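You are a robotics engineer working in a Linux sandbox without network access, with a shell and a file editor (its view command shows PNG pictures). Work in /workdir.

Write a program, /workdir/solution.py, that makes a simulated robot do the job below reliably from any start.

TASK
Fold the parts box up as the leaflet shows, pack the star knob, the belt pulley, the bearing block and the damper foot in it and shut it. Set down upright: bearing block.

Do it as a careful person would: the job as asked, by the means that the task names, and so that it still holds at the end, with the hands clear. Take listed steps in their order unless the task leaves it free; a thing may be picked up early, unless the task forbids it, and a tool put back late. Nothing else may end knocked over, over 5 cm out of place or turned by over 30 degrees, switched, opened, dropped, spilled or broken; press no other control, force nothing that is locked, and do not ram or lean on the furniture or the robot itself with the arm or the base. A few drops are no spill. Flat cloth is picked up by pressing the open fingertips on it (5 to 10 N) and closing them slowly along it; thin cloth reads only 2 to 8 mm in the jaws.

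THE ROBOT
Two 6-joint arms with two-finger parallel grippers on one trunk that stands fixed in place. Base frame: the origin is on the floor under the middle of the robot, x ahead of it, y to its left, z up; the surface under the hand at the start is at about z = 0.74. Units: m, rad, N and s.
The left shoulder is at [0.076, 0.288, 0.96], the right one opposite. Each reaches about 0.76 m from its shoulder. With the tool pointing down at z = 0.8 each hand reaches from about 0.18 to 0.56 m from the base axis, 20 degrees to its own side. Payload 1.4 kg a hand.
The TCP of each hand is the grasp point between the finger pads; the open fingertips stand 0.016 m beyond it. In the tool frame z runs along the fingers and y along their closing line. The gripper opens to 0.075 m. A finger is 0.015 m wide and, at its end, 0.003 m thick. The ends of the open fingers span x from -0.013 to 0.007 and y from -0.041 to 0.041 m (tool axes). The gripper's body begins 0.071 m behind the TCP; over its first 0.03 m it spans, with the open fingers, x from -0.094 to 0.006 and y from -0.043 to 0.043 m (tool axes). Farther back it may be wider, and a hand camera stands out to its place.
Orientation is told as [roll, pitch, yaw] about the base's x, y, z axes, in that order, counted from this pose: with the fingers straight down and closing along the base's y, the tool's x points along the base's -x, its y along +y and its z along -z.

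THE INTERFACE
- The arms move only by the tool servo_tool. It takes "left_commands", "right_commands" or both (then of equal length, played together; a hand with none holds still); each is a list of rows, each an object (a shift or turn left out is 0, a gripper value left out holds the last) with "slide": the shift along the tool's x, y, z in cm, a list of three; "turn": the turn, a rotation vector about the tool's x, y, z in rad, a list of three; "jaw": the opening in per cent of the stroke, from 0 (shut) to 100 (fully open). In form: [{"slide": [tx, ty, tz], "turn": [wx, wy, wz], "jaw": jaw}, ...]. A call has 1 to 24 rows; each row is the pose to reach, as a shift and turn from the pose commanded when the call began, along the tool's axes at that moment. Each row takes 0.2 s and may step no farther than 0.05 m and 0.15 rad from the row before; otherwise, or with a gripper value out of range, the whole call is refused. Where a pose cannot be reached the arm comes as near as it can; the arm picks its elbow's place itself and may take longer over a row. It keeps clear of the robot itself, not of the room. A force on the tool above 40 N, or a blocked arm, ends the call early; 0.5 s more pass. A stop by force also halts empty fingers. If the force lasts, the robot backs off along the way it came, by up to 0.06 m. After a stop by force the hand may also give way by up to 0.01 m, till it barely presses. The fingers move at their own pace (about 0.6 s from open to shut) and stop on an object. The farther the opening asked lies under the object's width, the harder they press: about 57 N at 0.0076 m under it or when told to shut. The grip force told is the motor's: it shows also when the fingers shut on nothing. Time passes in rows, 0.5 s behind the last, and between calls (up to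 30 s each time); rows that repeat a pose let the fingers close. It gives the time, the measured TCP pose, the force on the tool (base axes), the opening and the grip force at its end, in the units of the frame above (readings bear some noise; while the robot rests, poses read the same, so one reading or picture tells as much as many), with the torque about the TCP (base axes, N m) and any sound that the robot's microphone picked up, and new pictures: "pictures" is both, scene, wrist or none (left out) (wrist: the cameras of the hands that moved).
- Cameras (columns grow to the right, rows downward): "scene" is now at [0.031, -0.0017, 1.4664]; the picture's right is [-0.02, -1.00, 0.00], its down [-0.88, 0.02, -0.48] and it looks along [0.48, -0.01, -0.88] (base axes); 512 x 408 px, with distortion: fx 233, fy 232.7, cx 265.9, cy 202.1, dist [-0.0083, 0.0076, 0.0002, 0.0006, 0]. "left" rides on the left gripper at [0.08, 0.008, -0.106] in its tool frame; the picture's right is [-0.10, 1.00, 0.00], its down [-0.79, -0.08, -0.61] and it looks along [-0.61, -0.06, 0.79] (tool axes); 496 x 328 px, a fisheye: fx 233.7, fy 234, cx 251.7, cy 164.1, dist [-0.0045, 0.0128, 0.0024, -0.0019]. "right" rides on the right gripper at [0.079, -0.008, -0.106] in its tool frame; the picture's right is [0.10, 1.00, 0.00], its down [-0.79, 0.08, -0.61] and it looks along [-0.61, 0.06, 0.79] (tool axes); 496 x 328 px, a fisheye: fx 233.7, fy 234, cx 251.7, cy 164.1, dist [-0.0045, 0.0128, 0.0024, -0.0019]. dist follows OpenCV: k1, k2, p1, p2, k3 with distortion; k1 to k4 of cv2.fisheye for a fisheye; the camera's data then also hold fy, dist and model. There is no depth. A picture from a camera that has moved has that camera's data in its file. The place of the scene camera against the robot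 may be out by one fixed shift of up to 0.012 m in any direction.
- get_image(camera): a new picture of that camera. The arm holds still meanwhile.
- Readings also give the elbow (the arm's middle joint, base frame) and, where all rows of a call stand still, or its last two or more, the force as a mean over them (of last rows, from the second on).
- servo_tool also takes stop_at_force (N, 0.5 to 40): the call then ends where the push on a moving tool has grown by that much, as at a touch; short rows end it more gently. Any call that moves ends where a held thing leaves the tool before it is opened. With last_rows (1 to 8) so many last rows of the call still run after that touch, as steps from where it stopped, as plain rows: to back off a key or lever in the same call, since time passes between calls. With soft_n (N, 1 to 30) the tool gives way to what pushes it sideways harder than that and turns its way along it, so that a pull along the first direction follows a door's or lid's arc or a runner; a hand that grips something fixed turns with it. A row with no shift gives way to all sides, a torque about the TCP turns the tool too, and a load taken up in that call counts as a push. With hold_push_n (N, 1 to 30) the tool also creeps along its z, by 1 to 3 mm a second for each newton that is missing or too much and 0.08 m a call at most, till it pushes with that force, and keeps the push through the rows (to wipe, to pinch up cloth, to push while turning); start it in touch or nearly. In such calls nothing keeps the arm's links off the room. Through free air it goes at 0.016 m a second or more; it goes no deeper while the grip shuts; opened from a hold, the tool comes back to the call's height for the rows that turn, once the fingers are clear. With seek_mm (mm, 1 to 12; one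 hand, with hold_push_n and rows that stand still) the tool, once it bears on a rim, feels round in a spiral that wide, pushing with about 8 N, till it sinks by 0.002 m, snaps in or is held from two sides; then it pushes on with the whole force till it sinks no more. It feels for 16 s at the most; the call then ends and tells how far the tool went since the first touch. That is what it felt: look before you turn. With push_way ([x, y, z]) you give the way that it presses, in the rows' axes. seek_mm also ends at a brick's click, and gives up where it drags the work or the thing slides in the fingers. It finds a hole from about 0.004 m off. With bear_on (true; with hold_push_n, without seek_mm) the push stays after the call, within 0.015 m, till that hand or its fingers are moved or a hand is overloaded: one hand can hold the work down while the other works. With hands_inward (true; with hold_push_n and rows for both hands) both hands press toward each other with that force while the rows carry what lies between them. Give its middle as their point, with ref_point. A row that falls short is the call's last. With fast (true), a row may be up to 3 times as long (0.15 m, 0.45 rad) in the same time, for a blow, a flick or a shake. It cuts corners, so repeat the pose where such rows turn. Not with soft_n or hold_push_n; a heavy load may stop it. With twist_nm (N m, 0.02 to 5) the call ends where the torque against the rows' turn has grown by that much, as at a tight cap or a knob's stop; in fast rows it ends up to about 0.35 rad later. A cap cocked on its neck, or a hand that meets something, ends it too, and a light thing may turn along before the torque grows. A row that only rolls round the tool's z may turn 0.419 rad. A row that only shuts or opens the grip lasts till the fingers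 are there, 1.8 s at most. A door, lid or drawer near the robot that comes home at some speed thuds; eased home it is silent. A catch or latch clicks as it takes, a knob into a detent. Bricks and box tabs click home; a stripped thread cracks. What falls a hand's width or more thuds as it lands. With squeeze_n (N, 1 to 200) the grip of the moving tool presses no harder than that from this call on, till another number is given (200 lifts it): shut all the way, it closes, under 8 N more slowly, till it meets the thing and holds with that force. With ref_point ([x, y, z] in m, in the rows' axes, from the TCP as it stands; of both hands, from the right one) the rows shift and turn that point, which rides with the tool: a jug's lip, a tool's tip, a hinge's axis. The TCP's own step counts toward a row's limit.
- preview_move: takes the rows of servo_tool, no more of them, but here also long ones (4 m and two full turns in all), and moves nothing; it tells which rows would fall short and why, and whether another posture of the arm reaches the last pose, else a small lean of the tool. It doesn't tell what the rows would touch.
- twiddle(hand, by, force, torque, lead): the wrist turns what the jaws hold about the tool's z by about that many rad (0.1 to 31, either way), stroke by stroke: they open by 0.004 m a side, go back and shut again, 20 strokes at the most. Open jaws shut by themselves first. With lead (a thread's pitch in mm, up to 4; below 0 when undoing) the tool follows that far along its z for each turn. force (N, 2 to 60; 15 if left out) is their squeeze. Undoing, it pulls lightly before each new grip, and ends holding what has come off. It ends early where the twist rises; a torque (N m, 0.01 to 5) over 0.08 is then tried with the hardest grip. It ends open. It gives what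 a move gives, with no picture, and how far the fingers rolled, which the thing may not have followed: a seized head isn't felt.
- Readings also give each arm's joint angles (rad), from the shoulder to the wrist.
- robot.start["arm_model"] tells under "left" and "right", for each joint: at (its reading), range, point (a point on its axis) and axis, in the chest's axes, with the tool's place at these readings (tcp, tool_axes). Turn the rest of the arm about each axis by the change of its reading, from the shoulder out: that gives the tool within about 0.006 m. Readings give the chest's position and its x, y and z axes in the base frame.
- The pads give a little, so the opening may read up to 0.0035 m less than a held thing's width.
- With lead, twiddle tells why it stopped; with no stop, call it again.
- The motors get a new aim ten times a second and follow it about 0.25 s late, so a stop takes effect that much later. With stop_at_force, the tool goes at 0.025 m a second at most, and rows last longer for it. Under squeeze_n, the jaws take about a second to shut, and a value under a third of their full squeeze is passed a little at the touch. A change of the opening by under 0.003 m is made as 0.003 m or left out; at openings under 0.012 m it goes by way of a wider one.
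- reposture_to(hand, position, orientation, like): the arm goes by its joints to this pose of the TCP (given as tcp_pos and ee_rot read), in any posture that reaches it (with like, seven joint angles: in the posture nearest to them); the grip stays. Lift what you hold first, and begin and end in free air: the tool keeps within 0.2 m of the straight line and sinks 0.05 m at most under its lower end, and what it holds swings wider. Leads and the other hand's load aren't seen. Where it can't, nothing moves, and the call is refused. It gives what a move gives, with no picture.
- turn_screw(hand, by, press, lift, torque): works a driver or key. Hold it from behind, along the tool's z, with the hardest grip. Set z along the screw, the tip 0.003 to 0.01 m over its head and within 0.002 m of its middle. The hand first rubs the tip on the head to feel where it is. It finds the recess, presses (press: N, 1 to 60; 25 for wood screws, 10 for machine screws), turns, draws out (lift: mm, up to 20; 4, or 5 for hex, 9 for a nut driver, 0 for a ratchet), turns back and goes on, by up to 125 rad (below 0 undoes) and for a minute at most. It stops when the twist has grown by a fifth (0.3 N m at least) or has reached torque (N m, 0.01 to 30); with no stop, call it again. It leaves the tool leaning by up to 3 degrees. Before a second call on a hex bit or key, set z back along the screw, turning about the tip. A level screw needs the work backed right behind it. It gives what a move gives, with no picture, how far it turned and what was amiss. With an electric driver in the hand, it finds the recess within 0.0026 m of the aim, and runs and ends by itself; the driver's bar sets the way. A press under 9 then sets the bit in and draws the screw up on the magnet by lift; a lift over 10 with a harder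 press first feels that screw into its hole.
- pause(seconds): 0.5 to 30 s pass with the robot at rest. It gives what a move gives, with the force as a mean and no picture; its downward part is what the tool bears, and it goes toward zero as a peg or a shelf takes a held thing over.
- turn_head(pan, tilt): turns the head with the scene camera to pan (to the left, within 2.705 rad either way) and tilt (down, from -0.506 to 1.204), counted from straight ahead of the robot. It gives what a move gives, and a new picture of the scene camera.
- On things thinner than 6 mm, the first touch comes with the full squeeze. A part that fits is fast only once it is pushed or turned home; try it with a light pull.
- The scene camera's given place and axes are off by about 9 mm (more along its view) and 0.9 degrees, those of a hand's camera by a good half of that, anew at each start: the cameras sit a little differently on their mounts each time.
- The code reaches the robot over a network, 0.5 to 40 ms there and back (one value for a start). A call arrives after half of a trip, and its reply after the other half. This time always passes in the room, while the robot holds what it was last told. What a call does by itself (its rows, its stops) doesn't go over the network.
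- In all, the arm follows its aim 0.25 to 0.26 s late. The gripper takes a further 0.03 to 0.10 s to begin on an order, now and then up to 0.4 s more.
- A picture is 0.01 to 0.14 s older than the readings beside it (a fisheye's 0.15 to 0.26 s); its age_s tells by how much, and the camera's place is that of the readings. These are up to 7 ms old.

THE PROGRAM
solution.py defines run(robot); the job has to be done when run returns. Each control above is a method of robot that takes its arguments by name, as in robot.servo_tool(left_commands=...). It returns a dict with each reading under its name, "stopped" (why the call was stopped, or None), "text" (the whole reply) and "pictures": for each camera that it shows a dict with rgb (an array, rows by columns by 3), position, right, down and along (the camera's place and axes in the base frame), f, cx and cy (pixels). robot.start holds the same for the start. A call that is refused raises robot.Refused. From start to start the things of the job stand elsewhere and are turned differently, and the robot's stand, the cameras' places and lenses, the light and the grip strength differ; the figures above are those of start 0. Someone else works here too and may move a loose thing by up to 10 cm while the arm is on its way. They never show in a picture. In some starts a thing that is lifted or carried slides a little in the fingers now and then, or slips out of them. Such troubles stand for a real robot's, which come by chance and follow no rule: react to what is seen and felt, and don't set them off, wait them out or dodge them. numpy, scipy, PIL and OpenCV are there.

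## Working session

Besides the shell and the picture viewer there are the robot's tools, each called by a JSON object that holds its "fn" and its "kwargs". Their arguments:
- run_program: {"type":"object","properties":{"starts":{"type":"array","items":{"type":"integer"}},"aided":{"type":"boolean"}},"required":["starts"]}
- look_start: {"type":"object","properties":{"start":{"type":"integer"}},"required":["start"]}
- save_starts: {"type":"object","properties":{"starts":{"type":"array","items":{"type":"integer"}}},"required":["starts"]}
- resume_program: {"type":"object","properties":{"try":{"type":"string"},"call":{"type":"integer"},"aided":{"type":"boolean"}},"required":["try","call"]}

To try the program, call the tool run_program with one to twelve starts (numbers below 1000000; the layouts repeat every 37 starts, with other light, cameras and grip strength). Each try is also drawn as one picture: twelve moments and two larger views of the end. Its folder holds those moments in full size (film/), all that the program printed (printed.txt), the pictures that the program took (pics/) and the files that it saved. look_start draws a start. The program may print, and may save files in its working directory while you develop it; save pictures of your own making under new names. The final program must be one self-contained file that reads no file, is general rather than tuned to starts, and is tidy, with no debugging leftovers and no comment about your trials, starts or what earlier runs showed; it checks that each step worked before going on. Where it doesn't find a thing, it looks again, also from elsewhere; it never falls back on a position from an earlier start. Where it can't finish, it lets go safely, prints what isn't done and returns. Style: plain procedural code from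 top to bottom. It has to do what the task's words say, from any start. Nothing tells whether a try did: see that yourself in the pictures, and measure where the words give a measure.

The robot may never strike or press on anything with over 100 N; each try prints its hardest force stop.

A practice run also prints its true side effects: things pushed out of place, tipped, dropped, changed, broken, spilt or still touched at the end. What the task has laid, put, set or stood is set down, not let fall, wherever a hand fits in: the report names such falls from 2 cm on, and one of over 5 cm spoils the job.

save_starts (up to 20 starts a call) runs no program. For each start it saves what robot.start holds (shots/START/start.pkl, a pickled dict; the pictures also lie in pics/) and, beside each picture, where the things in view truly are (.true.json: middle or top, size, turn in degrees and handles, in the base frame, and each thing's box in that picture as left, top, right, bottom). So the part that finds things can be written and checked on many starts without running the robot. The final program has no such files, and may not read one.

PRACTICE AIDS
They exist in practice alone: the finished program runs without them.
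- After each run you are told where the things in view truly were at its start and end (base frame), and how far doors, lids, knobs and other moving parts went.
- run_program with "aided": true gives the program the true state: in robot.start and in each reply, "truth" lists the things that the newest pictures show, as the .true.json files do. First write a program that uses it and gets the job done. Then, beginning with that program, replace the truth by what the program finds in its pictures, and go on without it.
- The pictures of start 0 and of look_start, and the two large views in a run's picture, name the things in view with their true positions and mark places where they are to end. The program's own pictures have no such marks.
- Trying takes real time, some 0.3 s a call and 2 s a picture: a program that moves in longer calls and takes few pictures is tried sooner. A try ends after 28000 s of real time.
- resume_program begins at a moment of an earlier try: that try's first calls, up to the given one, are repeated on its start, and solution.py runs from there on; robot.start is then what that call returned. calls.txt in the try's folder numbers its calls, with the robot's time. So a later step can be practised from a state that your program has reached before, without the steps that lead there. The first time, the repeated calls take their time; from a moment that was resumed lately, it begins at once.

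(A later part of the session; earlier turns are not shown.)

```bash
cd /workdir && cat src/70_pack.py
```

```text
# ---------------------------------------------------------------- the parts
# A part's place is x, y and the direction of its long side. It is seen as the union of a few convex bodies.

def rings(*sizes):
    return np.array([(radius * cos(a), radius * sin(a), z) for radius, z in sizes for a in range(0, 360, 20)])


def prism(*profile):
    return np.array([(x * s, y, z) for x, z in profile for s in (1, -1) for y in (13, -13)], float)


BLOCK, KNOB = 'bearing block', 'star knob'
PARTS = {BLOCK: (28, [prism((25, 0), (25, 7)), prism((14.5, 7), (14.5, 20), (7, 28))]),
         'damper foot': (41, [rings((21, 0), (21, 5), (14.5, 24))]),
         'belt pulley': (44, [rings((22, 0), (22, 22))]),
         KNOB: (42, [])}
FOOT = TABLE + 3.5
SPOTS = np.array([(x, y, 0) for y in (27, -25) for x in (-41, 41)], float)


def tints(pic):
    """The picture's colours, counted from those of the table."""
    red, yellow, light = colours(cv2.GaussianBlur(pic['rgb'].astype(np.float32), (0, 0), 0.7))
    wood = (abs(red - 0.25) < 0.2) & (abs(yellow - 0.42) < 0.28) & (light > 3.6)
    return [c - (np.median(c[wood]) if wood.any() else usual) for c, usual in ((red, 0.2), (yellow, 0.33), (light, 4.9))]


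def find_knob(pic, cam, near):
    """Look for the knob's brass dot inside its even, grey head. Gives how plainly it shows (0 to 1) and the knob's place."""
    X, Y = np.meshgrid(np.arange(S['edge'] - 30, 720, 1.5), np.arange(-400, S['places'][-1][1] + 120, 1.5))
    uv = project(pic, cam, np.stack([X, Y, 0 * X + FOOT + 24], -1))
    red, yellow, light = [cv2.GaussianBlur(sample(c, uv), (0, 0), 1) for c in tints(pic)]

    def around(layer, radius):
        return np.array([np.roll(layer, (round(radius * cos(a) / 1.5), round(radius * sin(a) / 1.5)), (0, 1)) for a in range(0, 360, 30)])

    head, tint, shine = around(light, 11.5), around(yellow, 11.5), light + 0.6 * yellow
    dot = shine - around(shine, 10).max(0)
    unlike = abs(around(light, 29) - head.mean(0)) + 2 * abs(around(yellow, 29) - tint.mean(0))
    signs = [dot / 0.5, 2 - np.ptp(np.maximum(head, -1.4), axis=0) / 0.4, (0.07 - tint.max(0)) / 0.1, (around(red, 11.5).min(0) + 0.4) / 0.12,
             np.sort(unlike, 0)[3] / 0.3, (1.3 - abs(head.mean(0) + 1.3)) / 0.25]
    plain = np.min(signs, 0) * (uv[..., 1] < 0.72 * len(pic['rgb'])) * (1 if near is None else np.hypot(X - near[0], Y - near[1]) < 130)
    best = plain.argmax()
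    weights = np.maximum(shine - shine.flat[best] + dot.flat[best] / 2, 0) * (np.hypot(X - X.flat[best], Y - Y.flat[best]) < 8) + 1e-12
    return min(plain.flat[best], 1), vec(np.average(X, weights=weights), np.average(Y, weights=weights), 0)


def silhouette(name, pic, cam, place):
    image = np.zeros(pic['rgb'].shape[:2], np.uint8)
    for body in PARTS[name][1]:
        uv = project(pic, cam, body @ rz(place[2]).T + [*place[:2], FOOT])
        cv2.fillConvexPoly(image, cv2.convexHull(np.round(uv * 16).astype(np.int32)), 1, shift=4)
    return image


def centroid(image):
    m = cv2.moments(image)
    return vec(m['m10'], m['m01']) / max(m['m00'], 1)


def fit_part(name, pic, cam, blob, place):
    """Shift the part until its silhouette is centred on a blob. Gives their overlap (0 to 1) and the place."""
    for _ in range(3):
        uv = project(pic, cam, vec(*place[:2], FOOT + 12) + np.eye(3)[[2, 0, 1]] * [1, 1, 0])
        step = np.linalg.lstsq((uv[1:] - uv[0]).T, centroid(blob) - centroid(silhouette(name, pic, cam, place)), rcond=None)[0]
        place = place + [*np.clip(step, -25, 25), 0]
    own = silhouette(name, pic, cam, place)
    return (own & blob).sum() / (own | blob).sum(), place


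def find_part(name, pic, cam, near=None):
    """The blob of the part's colour that is most like it (within 0.13 m of near): their overlap and the part's place."""
    if name == KNOB:
        return find_knob(pic, cam, near)
    red, yellow, _ = tints(pic)
    mask = {BLOCK: (red < -0.42) & (yellow > -0.25), 'damper foot': (red > 0.3) & (yellow < 0.06), 'belt pulley': (red > 0.16) & (yellow > 0.12)}[name]
    mask = cv2.morphologyEx(mask.astype(np.uint8), cv2.MORPH_OPEN, disc(3))
    labels = np.zeros(mask.shape, np.float32)
    for i, contour in enumerate(cv2.findContours(mask, cv2.RETR_EXTERNAL, cv2.CHAIN_APPROX_NONE)[0]):
        cv2.drawContours(labels, [contour], 0, i + 1, cv2.FILLED)
    top = sample(labels, project(pic, cam, np.stack([MAP_X, MAP_Y, 0 * MAP_X + FOOT + 14], -1)), cv2.INTER_NEAREST).astype(int)
    best = 0, None
    for i in np.nonzero(abs(np.bincount(top.ravel()) * CELL ** 2 - 2700) < 2200)[0]:
        xy, blob = vec(MAP_X[top == i].mean(), MAP_Y[top == i].mean()), (labels == i).astype(np.uint8)
        if S['edge'] - 30 < xy[0] < 720 and xy[1] < S['places'][-1][1] + 90 and (near is None or norm(xy - near[:2]) < 130):
            fit = max((fit_part(name, pic, cam, blob, vec(*xy, yaw)) for yaw in range(0, 180 if name == BLOCK else 1, 15)), key=lambda f: f[0])
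            if name == BLOCK:
                fit = max((fit_part(name, pic, cam, blob, fit[1] + [0, 0, more]) for more in range(-9, 10, 3)), key=lambda f: f[0])
            best = max(best, fit, key=lambda f: f[0])
    return best


def hand_picture(hand):
    """A picture of the hand's camera, and that camera's place in the base frame."""
    settle(hand)
    view, = snap(hand)
    position, R = expected_camera(view, S['cal'][hand], (0, 0, 0))
    return view['pic'], (position + UP * TABLE, R)


def peek(hand, p):
    """The same from a given pose, with the other hand out of the way."""
    if norm(aim(OTHER[hand])[0] - parked(OTHER[hand])[0]) > 30:
        park(OTHER[hand])
    pass_lid(hand, p, 110)
    return hand_picture(hand)


def survey_parts():
    """Find the loose parts: with the head camera, and those hidden from it with a hand's."""
    def note(pic, cam):
        for name in PARTS:
            if name not in S['parts']:
                overlap, place = find_part(name, pic, cam)
                if overlap > (0.55 if name == KNOB else 0.45):
                    S['parts'][name] = place
                    S['tray'].append(place)
        return len(S['parts']) == len(PARTS)

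    last, S['parts'] = S['parts'], {name: S['parts'][name] for name in S['packed']}
    park(*SIDE)
    for pan, tilt in (S['gaze'], (-0.25, 1.1)):
        pic = call('turn_head', pan=pan, tilt=tilt)['pictures']['scene']
        position, R = camera_of(pic)
        if note(pic, (position + S['gaze shift'], R)):
            return
    loose = [p for name, p in {**last, **S['parts']}.items() if name not in S['packed']]
    points = [np.mean(loose, 0) - [30, 0, 0]] * bool(loose) + [S['places'][-1]] + [vec(x, S['taken'] - 70) for x in (260, 400, 540)]
    for point in points:
        choices = [(hand, holding(point, yaw, by, 150, 75)) for by in (0, -12, 15) for yaw in range(0, 360, 30) for hand in SIDE]
        if note(*peek(*max(choices, key=lambda c: min(room(c[0], [c[1]]), 0.4)))):
            return


# ---------------------------------------------------------------- packing
# The hand leans about its closing line only, and (nearly) as much when it sets a part down as when it took it.

SHELL = np.vstack([grid(np.linspace(-94, 6, 8), np.linspace(-45, 45, 7), [-71]), grid(np.linspace(-94, 6, 6), [-55, 55], [-85, -110, -140]),
                   grid([-94, 6], np.linspace(-45, 45, 5), [-90, -115, -140]), grid([30, 65, 102], [-22, 0, 22], [-95, -115, -135])])
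LEANS = (12, 20, 0, 28, 36, -12, -20, -28)
CARRY = 59


def holding(xy, yaw, lean_by, up=0, opening=None):
    """The pose with the finger ends round a part that stands at xy."""
    R = rz(yaw) @ ry(-lean_by) @ DOWN
    return vec(*xy[:2], FOOT + 13.5 + up) - R @ vec(-1, 0, 11), R, opening, NO_LOAD


def from_panels(points, names):
    """How far points of the base frame are from these panels of the box."""
    (c, B), placed, apart = here(), frames(S['folds']), []
    for name in names:
        (R, t), outline = placed[name], np.array(PANELS[name][3])
        a = (points - c) @ (B @ R) - t @ R
        apart.append(norm(a - np.clip(a, [*outline.min(0), 0], [*outline.max(0), 3])))
    return np.min(apart, 0)


def clearance(p, others):
    """How far a hand stays from the box, from parts standing at the other places and from the things beside the tray."""
    fingers = finger_points(p[2])[::5]
    points, spare = p[0] + np.vstack([fingers, SHELL]) @ p[1].T, np.r_[np.zeros(len(fingers)), np.full(len(SHELL), 12)]
    on_tray = 70 - norm(points[:, None, :2] - np.array(S['tray'])[:, :2]).min(1)
    least = np.max([points[:, 2] - TABLE - 65, on_map(S['clear'], points[None])[0], on_tray * 9], 0)
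    least = np.minimum(least, from_panels(points, set(PANELS) - {'floor'}))
    for other in others:
        least = np.minimum(least, np.hypot(np.maximum(norm(points[:, :2] - other[:2]) - 23, 0), np.maximum(points[:, 2] - FOOT - 26, 0)))
    return (least - spare).min()


def pass_lid(hand, goal, over=0):
    """Travel between tray and box; by way of a place beside the box where the raised lid stands in the direct way."""
    def leeway(way):
        points = np.array([p + np.vstack([finger_points(56)[::9], SHELL, rings((25, 22))]) @ R.T for p, R, _, _ in way])
        return min(from_panels(np.linspace(points[:-1], points[1:], 4), carried_by('back')).min(), 200 * room(hand, way), 22)

    start, (c, B) = aim(hand), here()
    ways = [way_between(hand, start, goal, over)]
    if leeway(ways[0]) < 22:
        for x, y in ((150, 30), (185, 20), (150, -15), (220, 60)):
            for _, R, _, _ in ways[0][1:7:2]:
                via = vec(*(c + B @ vec(x, y, 0))[:2], ways[0][6][0][2]), R, goal[2]
                ways.append(way_between(hand, start, via, over) + way_between(hand, via, goal, over))
    go(hand, *max(ways, key=lambda way: leeway(way) - len(way) / 2), step=40)


def best_turns(xy, yaws, opening, others):
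    """For each hand and lean, which of the yaws {yaw: liking} leaves most room for the arm and round the hand: {(hand, lean): (worth, yaw)}."""
    best = {}
    for lean_by in LEANS:
        for yaw, liking in yaws.items():
            low, high = [holding(xy, yaw, lean_by, up, opening) for up in (2, CARRY + 10)]
            rooms = {hand: room(hand, [low, high]) for hand in SIDE}
            if max(rooms.values()) > 0:
                free = clearance(low, others)
                for hand in SIDE:
                    worth = min(100 * rooms[hand], 5 * free, 35)
                    if worth > 0:
                        worth = (worth + 0.1 * min(100 * rooms[hand], 60) + 0.2 * min(free, 15)) * liking * (1 - abs(lean_by - 12) / 220)
                    best[hand, lean_by] = max(best.get((hand, lean_by), (-99, 0)), (worth, yaw))
    return best


def spot_places():
    c, B = here()
    return c + SPOTS @ B.T


def in_box(place):
    c, B = here()
    return (abs(B.T @ (place - c))[:2] < [72, 57]).all()


def plan_packing(waiting):
    """Give each waiting part a free spot. Gives for each: worth, spot, hand, yaw and lean at the part, yaw and lean at the spot."""
    spots, every = spot_places(), dict.fromkeys(range(0, 360, 15), 1)
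    free = [i for i in range(4) if i not in S['packed'].values()]
    puts = {i: best_turns(spots[i], every, 54, spots[list(S['packed'].values())]) for i in free}
    plans = {}
    for name in waiting:
        place, others = S['parts'][name], [p for other, p in S['parts'].items() if other != name]
        square = {place[2] + yaw + off: 0.6 if off else 1 for yaw in (0, 90, 180, 270) for off in (0, -9, 9)}
        takes = best_turns(place, square if name == BLOCK else every, PARTS[name][0] + 20, others)
        for i in free:
            blocked = 100 * any(norm(p[:2] - spots[i][:2]) < 44 for p in others)
            choices = [(-999, i, 'right', (0, 0), (0, 0))]
            for (hand, lean_by), (taking, yaw) in takes.items():
                for (same_hand, new_lean), (putting, new_yaw) in puts[i].items():
                    if same_hand == hand and abs(new_lean - lean_by) <= 12:
                        worth = min(taking, putting)
                        worth *= 0.7 ** S['tried'].count((name, hand, lean_by)) * (1 if new_lean == lean_by else 0.35) if worth > 0 else 1
                        choices.append((worth - blocked, i, hand, (yaw, lean_by), (new_yaw, new_lean)))
            plans[name, i] = max(choices)
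    order = max(permutations(free, len(waiting)), key=lambda order: sorted(plans[pair][0] for pair in zip(waiting, order)))
    return {name: plans[name, i] for name, i in zip(waiting, order)}


def take_part(name, waiting, plan):
    """Hover over a part until it is seen where the hand aims, then grip it. Gives the plan that was followed."""
    width = PARTS[name][0]
    for _ in range(5):
        plan = plan or plan_packing(waiting)[name]
        worth, _, hand, (yaw, lean_by), _ = plan
        old = S['parts'][name]
        if worth < -4:
            raise Trouble('the %s cannot be reached' % name)
        overlap, place = find_part(name, *peek(hand, holding(old, yaw, lean_by, CARRY + 10, width + 20)), old)
        if overlap < 0.4:
            raise Trouble('the %s was not seen' % name)
        S['parts'][name], turned = place, wrap(2 * (place[2] - old[2])) / 2
        if norm(place[:2] - old[:2]) < 7 and abs(turned) < (10 if worth > 20 else 5) and overlap > 0.7:
            break
        plan = None
    else:
        raise Trouble('the %s was not seen clearly' % name)
    go(hand, *[holding(place, yaw + turned, lean_by, up) for up in (40, 23)], step=15)
    overlap, seen = find_part(name, *hand_picture(hand), place)
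    if overlap > 0.5 and norm(seen[:2] - place[:2]) > 11:
        raise Trouble('the %s has moved' % name)
    S['tried'].append((name, hand, lean_by))
    go(hand, *[holding(place, yaw + turned, lean_by, up, width + wider) for up, wider in ((6, 20), (6, 12), (6, 12), (0, 12))], stop_at_force=16)
    jaws(25, **{hand: 0})
    if abs(gap(hand) - width) > 7:
        raise Trouble('the %s is not between the fingers' % name)
    return plan


def pack_part(name, waiting, plan):
    """Carry a part over its spot, see whether the box is still there, and set the part down."""
    _, i, hand, (_, old_lean), (yaw, lean_by) = take_part(name, waiting, plan)
    held, tipped = gap(hand), abs(lean_by - old_lean)
    S['carrying'] = True
    try:
        go(hand, shifted((*aim(hand), None), (0, 0, CARRY)), step=15)
        for _ in range(3):
            goal = spot_places()[i]
            pass_lid(hand, holding(goal, yaw, lean_by, CARRY + tipped / 3))
            settle(hand)
            place = glance([hand], 0.3, [0], FAR_ROUND)
            if place is None or norm((place - S['places'][-1]) * [1, 1, 1.5]) < 6:
                break
            S['places'].append(place)
        go(hand, holding(goal, yaw, lean_by, 10), step=12, stop_at_force=18)
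        settle(hand)
        go(hand, holding(goal, yaw, lean_by, tipped / 4 - 1.5), STAY, step=4)
    finally:
        S['carrying'] = False
    if gap(hand) < held - 12:
        raise Trouble('the %s has slipped from the fingers' % name)
    jaws(25, **{hand: min(gap(hand) + 10, 56)})
    go(hand, holding(goal, yaw, lean_by, CARRY + 10), step=15)
    jaws(**{hand: 75})
    overlap, place = find_part(name, *hand_picture(hand), goal)
    if overlap < 0.3 or not in_box(place):
        raise Trouble('the %s is not seen in the box' % name)
    S['parts'][name], S['packed'][name] = goal * [1, 1, 0], i


def pack():
    S.update(parts={}, packed={}, tray=[], tried=[])
    survey_parts()
    for _ in range(10):
        waiting = [name for name in S['parts'] if name not in S['packed']]
        if len(S['packed']) == len(PARTS):
            return
        try:
            if not waiting:
                raise Trouble('a part was not found')
            plans = plan_packing(waiting)
            name = min(waiting, key=lambda name: (plans[name][0] <= 0, abs(plans[name][0])))
            pack_part(name, waiting, plans[name])
        except Trouble as trouble:
            print('packing: %s' % trouble)
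            let_go()
            look()
            survey_parts()
    raise Trouble('not all parts are packed')
```

```bash
cd /workdir && cat src/85_run.py src/80_shut.py src/90_dev.py exp/r0.py exp/r1.py exp/s5.py
```

```text
# ---------------------------------------------------------------- the job

LOCKED = {'front': 89.5, 'rim': 90, 'inner': 90, 'left front ear': 90, 'right front ear': 90}
LID_FOLDS = ['back', 'left wing', 'right wing', 'flap']


def let_go():
    """Open whichever hand holds something, draw both back and up, and start afresh from where they then are."""
    for _ in range(3):
        for hand in SIDE:
            rest_at(hand, read_joints(hand))
        try:
            jaws(**{hand: min(gap(hand) + 18, 75) if S['read'][hand + '_grasp_force'] > 3 and gap(hand) > 1 else gap(hand) for hand in SIDE})
            backs = {hand: backed((*aim(hand), None), 20) for hand in SIDE if aim(hand)[0][2] < TABLE + 200}
            if backs:
                move(**{hand: [p, (p[0] + unit(UP - p[1][:, 2]) * 55, None, None, None)] for hand, p in backs.items()}, step=15)
            break
        except Halted:
            continue
    for hand in SIDE:
        anchor(hand)


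def bring_about(what, action, doubtful, done, will_do=None, tries=3):
    """Do a step and look at the folds that it moves; do it again while it has not worked."""
    for attempt in range(tries):
        if done():
            return
        try:
            action(attempt)
        except Trouble as trouble:
            print('%s: %s' % (what, trouble))
            let_go()
        if S['heard'].count('click') >= 2 and not S['fast']:
            S['folds'].update(LOCKED)
            S['fast'] = set(LOCKED)
        look(*[name for name in doubtful if name not in S['fast']])
    if not (will_do or done)():
        raise Trouble(what + ' did not come about')


def fold_sides():
    S['sights'] = ['creases']
    look()
    for s in (1, -1):
        name = HAND[s] + ' side'
        bring_about(name + "'s crease", lambda attempt: crease_side(s, attempt), [name], lambda: fold(name) > 8, tries=4)
    S['sights'] = ['sides']
    for s in (-1, 1):
        name, ear = HAND[s] + ' side', HAND[s] + ' front ear'
        bring_about(name, lambda attempt: fold_side(s, attempt), [name, ear], lambda: fold(name) > 75, lambda: fold(name) > 70)
        S['folds'][HAND[s] + ' back ear'] = fold(ear)


def fold_front():
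    def rolled():
        return fold('front') > 78 and fold('rim') + fold('inner') > 150

    S['sights'] = ['front']
    for s in (1, -1):
        side, name = HAND[s] + ' side', HAND[s] + ' front ear'
        bring_about(name, lambda attempt: fold_front_ear(s, attempt), [side, name], lambda: fold(name) > 74, lambda: fold(name) > 65)
    bring_about('front crease', crease_front, ['right side', 'left side', 'front'], lambda: fold('front') > 14)
    bring_about('front wall', roll_front, ['rim'], rolled)
    bring_about('tabs', seat_front, ['rim'], lambda: bool(S['fast']), rolled)


def fold_back():
    S['sights'] = ['body']
    for s in (-1, 1):
        name = HAND[s] + ' back ear'
        bring_about(name, lambda attempt: fold_back_ear(s, attempt), [name], lambda: fold(name) > 74, lambda: fold(name) > 65)
    bring_about('lid creases', fold_lid, LID_FOLDS, lambda: fold('back') + fold('lid') > 28 and min(map(fold, LID_FOLDS[1:])) > 40, tries=2)


def shut_box():
    def shut():
        return fold('back') + fold('lid') > 172 and min(map(fold, LID_FOLDS[1:])) > 65

    look()
    bring_about('shut lid', shut_lid, LID_FOLDS, shut)


def run(robot):
    steps = [('finding the blank', locate_blank), ('placing the blank', place_blank), ('the side walls', fold_sides), ('the front wall', fold_front),
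             ('back wall and lid', fold_back), ('packing', pack), ('shutting', shut_box)]
    begin(robot)
    try:
        while steps:
            steps[0][1]()
            steps.pop(0)
        print('The box is folded, packed and shut.')
    except Trouble as trouble:
        print('Stopped, as %s. Not done: %s.' % (trouble, ', '.join(name for name, _ in steps)))
    try:
        if steps:
            let_go()
        park(*SIDE)
    except Trouble as trouble:
        print('The hands could not be drawn back: %s' % trouble)


# ---------------------------------------------------------------- shutting

def lid_folds(angle, wings=60):
    """The folds with the lid turned by angle from lying flat behind the box (180: shut)."""
    back = min(angle, 90)
    return {**S['folds'], 'back': back, 'lid': angle - back, 'left wing': wings, 'right wing': wings}


def astride(angle, wings, down=3, inward=0, ahead=6, up=0):
    """The right hand with one fingertip on the flap's root and the other on the right wing."""
    folds = lid_folds(angle, wings)
    on_top = spot('lid', folds, 50, 247.1) + [0, -ahead, up]
    return two_tips(spot('right wing', folds, 103.7, 212.8), on_top, vec(-inward, 0, 0), vec(0, 0, -down), 5)


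def straddle(angle, wings, down=0, inward=0, off=0):
    """The left hand with one fingertip on the lid and the other on the left wing."""
    folds = lid_folds(angle, wings)
    on_lid, on_wing = spot('lid', folds, -56, 204.8, -off), spot('left wing', folds, -103.7, 208.8)
    return two_tips(on_lid + [0, 5, 0], on_wing + [0, 5, 0], vec(0, 0, -down), vec(inward, 0, 0), 8)


def on_lid(angle, along, down=0, ahead=0, off=0):
    """The left hand's shut fingertips bearing on the lid."""
    R = rx(8) @ ry(-26) @ rz(90)
    return pose(spot('lid', lid_folds(angle), -36, 114.8 + along, -off), R, corner(R), 0, (0, -ahead, -down))


def stand_lid():
    """The left hand holds the front wall; the right one pushes the lid over the vertical and pins it by the flap's root."""
    low, high = turn(np.radians([21, 44, 0])) @ rz(65), rx(5) @ ry(45) @ rz(90)
    R = ry(-30)

    def front(opening=0, down=0):
        return pose((-42, -68.2, 29), R, corner(R), opening, (0, 0, -down))

    def behind(angle, x, along, opening, push, off=0):
        return against('lid', lid_folds(angle), (x, 114.8 + along), blend(low, high, (angle - 45) / 50), opening, 1, push, off)

    def on_flap(angle, along, down, up=0):
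        return pose(spot('flap', lid_folds(angle), 54, 247.1 + along) + UP * up, high, (0, 30, 16), 60, (0, 0, -down))

    first = against('lid', {'back': fold('back') - 3, 'lid': fold('lid')}, (66, 170), low, 0, 1, 0, 6)
    travel(100, left=backed(front(26), 45), right=shifted(first, (50, 0, 0)))
    settle('left')
    go('left', front(26), step=12, stop_at_force=22)
    jaws(left=0)
    if not 5 < gap('left') < 16:
        raise Trouble('the front wall is not between the fingers')
    move(left=[front(0, 5)], right=[first], step=15)
    settle('right')
    keys = ((55, 66, 60, 0, 2), (70, 64, 72, 0, 2), (85, 60, 92, 20, 2), (100, 56, 108, 50, 2), (112, 54, 120, 60, 1.5))
    S['folds'].update(back=90, lid=26)
    go('right', *[behind(*key) for key in keys], step=12)
    settle('right')
    go('right', on_flap(113, 0, 0, 8.5), on_flap(113, 7, 0, 3), on_flap(116, 6, 3.5), step=12)
    jaws(left=26)
    go('left', backed(front(26), 30), pose((-100, -75, 75), R @ rz(15), jaw=0), pose((-160, -75, 80), R @ rz(55)), step=20)


def wings_in():
    """Press both wings in beyond a right angle and lower the lid until they are between the side walls."""
    def play(*keys):
        move(right=[astride(angle, wings, right, inward, 4, up) for angle, wings, inward, right, up, _, _ in keys],
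             left=[straddle(angle, wings - 8, left, inward * 0.9, off) for angle, wings, inward, _, _, left, off in keys], step=6)

    rest = min(fold('left wing'), fold('right wing'), 64)
    ready = straddle(122, rest - 15, off=8)
    move(right=[astride(118, rest - 15), astride(122, rest - 8)], left=[shifted(ready, (-50, 10, 25)), ready], step=20)
    settle('left')
    play((122, rest, 0, 3, 0, 0, 6), (122, 83, 2, 3, 0, 0, 4), (123, 105, 4.5, 3, 0, 0, 2), (125, 105, 4.5, 3, 0, 1, 0), (127, 105, 4.5, 1.5, 9, 2.5, 0))
    S['folds'].update({'lid': 35, 'left wing': 99, 'right wing': 97})
    if (force('right') - force('left')) @ here()[1][:, 0] < 1.5 and glance(SIDE, 0.2, [0]) is None:
        raise Trouble('the lid is not between the hands')
    S['folds'].update({'lid': 64, 'left wing': 90, 'right wing': 90})
    play((135, 105, 4.5, 1.5, 9, 2.5, 0), (143, 105, 4.5, 1, 9, 2.5, 0), (151, 102, 4, 1, 9, 2.5, 0))
    play((153, 82, 0, 0, 9, 3, 0), (154, 72, 0, 0, 9, 3, 0), (155, 70, 0, 1, 1, 1, 0))
    go('left', shifted(straddle(155, 60), (0, 0, 28)), on_lid(156, 34, off=22), on_lid(156, 34, off=2), on_lid(156, 34, 3), step=12)
    right = (*aim('right'), None, NO_LOAD)
    go('right', shifted(right, (20, 0, 25)), shifted(right, (40, -50, 30), 0), step=15)
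    S['folds']['lid'] = 67


def flap_in():
    """The right hand pushes the flap behind the front wall; the left one bears on the lid only late, as the lid must not sink before."""
    def tuck(angle, flap, push=0, along=27, off=0):
        return against('flap', {**lid_folds(angle), 'flap': flap}, (-15, 247.1 + along), rx(20) @ ry(40) @ rz(180), 0, 0, push, off)

    ready = tuck(157, min(fold('flap'), 62) - 8, off=6)
    move(right=[shifted(ready, (0, -12, 20)), ready], left=[on_lid(155, 34, 0.5)], step=20)
    settle('right')
    move(right=[tuck(157, 64), tuck(157, 76, 1), tuck(157, 90, 3), tuck(159, 114, 5, 28), STAY],
         left=[STAY, STAY, on_lid(156, 34, 2, 1), on_lid(156, 34, 5.5, 3)], step=4)
    move(right=[tuck(163, 112, 5, 25), tuck(169, 104, 5, 16)], left=[on_lid(163, 34, 13, 3), on_lid(170, 34, 17, 3)], step=3)
    S['folds'].update(lid=80, flap=90)
    go('right', tuck(169, 97, 0, 15, 10), shifted(tuck(169, 97, 0, 15, 25), (10, 0, 10)), step=8)
    travel(right=look_pose('right', 'front'))


def press_lid():
    go('left', on_lid(168, 34, off=6), on_lid(165, 100, off=8), on_lid(168, 100, 2), on_lid(173, 100, 5), STAY, step=8)
    blocked = (where('left')[0] - aim('left')[0])[2] > 5
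    if not blocked:
        go('left', on_lid(177, 100, 6), on_lid(180, 100, 7), STAY, step=4)
        call('pause', seconds=6)
    go('left', on_lid(170, 100), on_lid(170, 100, off=45), step=10)
    S['folds']['lid'] = 75 if blocked else 90


def shut_lid(attempt):
    angle = fold('back') + fold('lid')
    if angle < 140:
        straighten(work_place('shut'))
        S['sights'] = ['creases', 'front']
        stand_lid()
        wings_in()
    elif min(fold('left wing'), fold('right wing')) < 65 or angle > 163 and fold('flap') < 75:
        raise Trouble('a wing or the flap lies outside the box')
    else:
        travel(130, left=on_lid(angle, 34, off=10))
    if angle < 163:
        flap_in()
    press_lid()


# ---- dev only
import pickle
np.set_printoptions(precision=1, suppress=True, linewidth=170)
SHORT={'parts box '+k:v for k,v in {'right side':'RS','left side':'LS','right front ear':'RFE','left front ear':'LFE','right back ear':'RBE','left back ear':'LBE','front wall':'FW','wall top':'WT','inner wall':'IW','back wall':'BW','lid':'LID','lid flap':'FL','left lid wing':'LW','right lid wing':'RW'}.items()}
MINE={'RS':'right side','LS':'left side','RFE':'right front ear','LFE':'left front ear','RBE':'right back ear','LBE':'left back ear','FW':'front','WT':'rim','IW':'inner','BW':'back','LID':'lid','FL':'flap','LW':'left wing','RW':'right wing'}
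def T():
    return {t['name']:t for t in S['reply'].get('truth',[])}
def tb(Tr):
    b=Tr['parts box']; a=np.radians(b['yaw'])
    ys=[(np.arctan2(t['axis'][1],t['axis'][0])-a+np.pi/4)%(np.pi/2)-np.pi/4 for n,t in Tr.items() if SHORT.get(n) in('RS','LS','FW','BW','WT','IW')]
    return vec(b['centre'][0]*1000,b['centre'][1]*1000,np.degrees(a+(np.mean(ys) if ys else 0)))
def tf(Tr):
    return {MINE[v]:Tr[k]['now'] for k,v in SHORT.items() if k in Tr}
def ts(only=None):
    t=T(); b=t.get('parts box')
    s=f"[{b['centre'][0]*1000:.0f} {b['centre'][1]*1000:.0f} {b['yaw']:.0f}"+(f" z{b['centre'][2]*1000:.0f} t{b['tilt']}" if b['tilt'] else '')+'] ' if b else ''
    return s+' '.join(f"{v}{t[k]['now']:.0f}" for k,v in SHORT.items() if k in t and abs(t[k]['now'])>0.4 and (only is None or v in only))
def hs(h):
    p,R=where(h); a,A=aim(h); B=rz(S['places'][-1][2])
    return f"{h[0]} e{B.T@(p-a)} F{np.round(B.T@force(h)).astype(int)} g{gap(h):.0f}"
def log(tag,*hands,only=None):
    print(tag,*[hs(h) for h in hands],ts(only),S['reply'].get('heard') or '')
REC=[]; _call=call; _bring=bring_about; _drag=drag_blank; _sight=sight_blank
DEV={'pics':False,'split':24}; TR=open('trace.txt','w')
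def call(name,**a):
    import sys
    S['calls']=S.get('calls',0)+1
    if DEV['pics'] and name=='servo_tool' and 'pictures' not in a: a['pictures']='wrist'
    r=_call(name,**a)
    if name=='turn_head': REC.append(dict(tag='scene',pic=r['pictures']['scene'],truth=T(),calls=S['calls']))
    f=sys._getframe(1); names=[]
    while f and len(names)<2:
        if f.f_code.co_name not in('move','go','play'): names.append(f.f_code.co_name+(':%d'%(f.f_lineno-f.f_code.co_firstlineno) if f.f_code.co_name not in('travel','jaws','settle','snap') else ''))
        f=f.f_back
    if S['places']:
        c,B=here(); hh=[h for h in SIDE if h+'_commands' in a]; Tr=T(); fo=tf(Tr); inv={v:k for k,v in MINE.items()}; old=S.setdefault('traced',{})
        ch=' '.join(f'{inv[k]}{v:.0f}' for k,v in fo.items() if abs(v-old.get(k,0))>1.5); old.update({k:v for k,v in fo.items() if abs(v-old.get(k,0))>1.5})
        i3=lambda v:','.join('%.0f'%x for x in v).replace('-0,','0,')
        tip=lambda p:p[0]+p[1][:,2]*16
        d=''
        if 'parts box' in Tr and 'err' in S:
            d=tb(Tr)+S['err']-S['places'][-1]; d[2]=wrap(d[2]); d[:2]=B[:2,:2].T@d[:2]; t=Tr['parts box']['tilt']; d=(f'box d{i3(d)}' if abs(d).max()>1.5 else '')+(f' t{t}' if t else '')
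        print(S['calls'],names[0] if ':' in names[0] else names[0]+'<'+names[1],*[f"{h[0].upper()}[{i3(B.T@(tip(aim(h))-c))}] e{i3(B.T@(tip(where(h))-tip(aim(h))))} F{i3(B.T@force(h))} g{gap(h):.0f}" for h in hh],ch,d,r.get('heard') or '',
              'STOP '+r['stopped'][:70] if r.get('stopped') else '','REACH '+r['text'][r['text'].index('out of reach')-30:][:200] if 'out of reach' in r.get('text','') else '',file=TR,flush=True)
    return r
import inspect
exec(open('/workdir/src/10_motion.py').read().split('def move(')[1].split('def go(')[0].join(['def move(','']).replace(', 24):',", DEV['split']):").replace('first + 24',"first + DEV['split']"))
def slim(v): return {**v,'pic':{k:x for k,x in v['pic'].items() if k not in('light','free')}}
def state(): return pickle.loads(pickle.dumps({k:v for k,v in S.items() if k not in('robot','reply','read','views','tips','lastviews')}))
def dump(): pickle.dump(REC,open('rec.pkl','wb'))
_look=look; _recognise=recognise
def recognise(views,doubtful):
    before=state(); fit=_recognise(views,doubtful); Tr=T(); inv={v:k for k,v in MINE.items()}
    st={**before,'places':before['places']+[fit['place']],'folds':fit['folds'],'measured':fit['folds']}
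    old=S.setdefault('shown',{}); tr=tf(Tr); f=fit['folds']; e=''
    if 'parts box' in Tr:
        if 'err' not in S: S['err']=fit['place']-tb(Tr); S['err'][2]=wrap(S['err'][2]); print('err',S['err'],'edge',round(S['edge']),'taken',round(S['taken']))
        d=fit['place']-tb(Tr)-S['err']; d[2]=wrap(d[2]); e=f' E{np.round(d).astype(int)}' if abs(d*[1,1,2]).max()>4 else ''
    new={k:v for k,v in {**f,**tr}.items() if abs(v-old.get(k,0))>4.5 or (abs(v-f.get(k,0))>8 and k in doubtful)}; old.update(new)
    d=fit['place']-S['places'][-1]
    print(f"{S['calls']}:"+' '.join(f'{inv[k]}{v:.0f}'+(f'({f.get(k,0):.0f})' if abs(v-f.get(k,0))>4.5 else '') for k,v in new.items())+(f' d{np.round(d).astype(int)}' if abs(d).max()>8 else '')+e+(f" s{fit['share']:.2f}" if fit['share']<.42 else ''),end='; ')
    st.update(err=S.get('err'),shown=dict(old))
    if st['err'] is None: del st['err']
    REC.append(dict(tag=S.get('step'),views=[slim(v) for v in views],truth=Tr,before=before,state=st,calls=S['calls'],doubtful=doubtful,fit=fit))
    return fit
def bring_about(what,*a,**k):
    S['step']=what; _bring(what,*a,**k)
def sight_blank(hand,number):
    n=len(S['views']); ok=_sight(hand,number)
    if not ok: print('miss',hand[0],number,end='; ')
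    if ok and S.get('dragged') is not None and 'parts box' in T():
        d=tb(T())-S.pop('dragged'); d[2]=wrap(d[2]); print('drag',np.round(d).astype(int),end='; ')
    return ok
def drag_blank(path):
    _drag(path); S['dragged']=S['places'][-1].copy()
def restore(robot,run,calls):
    r=[r for r in pickle.load(open(f'/workdir/runs/{run}/rec.pkl','rb')) if r['calls']==calls and 'state' in r][0]
    S.clear(); S.update(r['state'],robot=robot,reply=robot.start,read=robot.start,views=[],tips={h:[] for h in SIDE})
def resume(robot,*points):
    q=np.r_[[joints_for(h,vec(*robot.start[h+'_tcp_pos'])*1000,Rot.from_euler('xyz',robot.start[h+'_ee_rot']).as_matrix()@DOWN)[0] for h in SIDE]]
    def off(pt):
        r=[r for r in pickle.load(open(f'/workdir/runs/{pt[0]}/rec.pkl','rb')) if r['calls']==pt[1] and 'state' in r][0]
        return abs(np.array([r['state']['aim'][h] for h in SIDE])-q).sum()
    restore(robot,*min(points,key=off))
def guarded(job):
    try: job()
    except Exception as e:
        import traceback; print('FAIL',S.get('calls'),repr(e)[:150],[(f.name,f.lineno) for f in traceback.extract_tb(e.__traceback__)][-4:])
    dump()
_find=find_part; _pp=pack_part
def find_part(name,pic,cam,near=None):
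    o,p=_find(name,pic,cam,near); t=T().get(name)
    REC.append(dict(tag='part',name=name,pic={k:x for k,x in pic.items() if k not in('light','free')},cam=cam,near=near,truth=t,calls=S['calls']))
    if t and o>0 and 'err' in S: d=p[:2]-vec(*t['centre'][:2])*1000-S['err'][:2]; print(S['calls'],'see',name,f'{o:.2f}',np.round(d,1),round(wrap(2*(p[2]-t['yaw']))/2) if name==BLOCK else '',file=TR)
    else: print(S['calls'],'see',name,o,bool(t),file=TR)
    return o,p
_tp=take_part
def take_part(name,waiting,plan):
    try: return _tp(name,waiting,plan)
    finally: print(S['calls'],'plan',name,plan and np.round(vec(plan[0],plan[1],*plan[3],*plan[4])),S['tried'][-1:],file=TR)
def pack_part(name,waiting,plan):
    _pp(name,waiting,plan); t=T().get(name); c,B=here()
    print(f"{S['calls']}:{name[:3]} {plan[2][0]}{plan[3][1]}"+(f'>{plan[4][1]}' if plan[4][1]!=plan[3][1] else ''),np.round((B.T@(vec(*t['centre'])*1000+S['err']*[1,1,0]-c))[:2]-SPOTS[S['packed'][name]][:2]).astype(int) if t else '?',f"t{t['tilt']}" if t and t['tilt'] else '',end='; ')
_glance=glance; _mb=match_box
def match_box(views,*a):
    fit=_mb(views,*a); S['lastfit']=(fit['share'],fit['place']); S['lastviews']=views; return fit
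def glance(hands,*a):
    st={k:v for k,v in state().items() if k!='lastviews'}; p=_glance(hands,*a)
    print(S['calls'],'glance %.2f'%S['lastfit'][0],np.round(S['lastfit'][1]-S['places'][-1],1),file=TR)
    if p is None or S['lastfit'][0]<a[0]+.1: print('%d:glance%.2f'%(S['calls'],S['lastfit'][0]),end='; ')
    REC.append(dict(tag='glance',views=[slim(v) for v in S.pop('lastviews')],truth=T(),before=st,calls=S['calls'])); return p
_run=run
def run(robot): guarded(lambda:_run(robot))
def run(robot):
    def job():
        resume(robot,('108_start80',236),('108_start90',230)); pack(); shut_box(); park(*SIDE)
    guarded(job)
```

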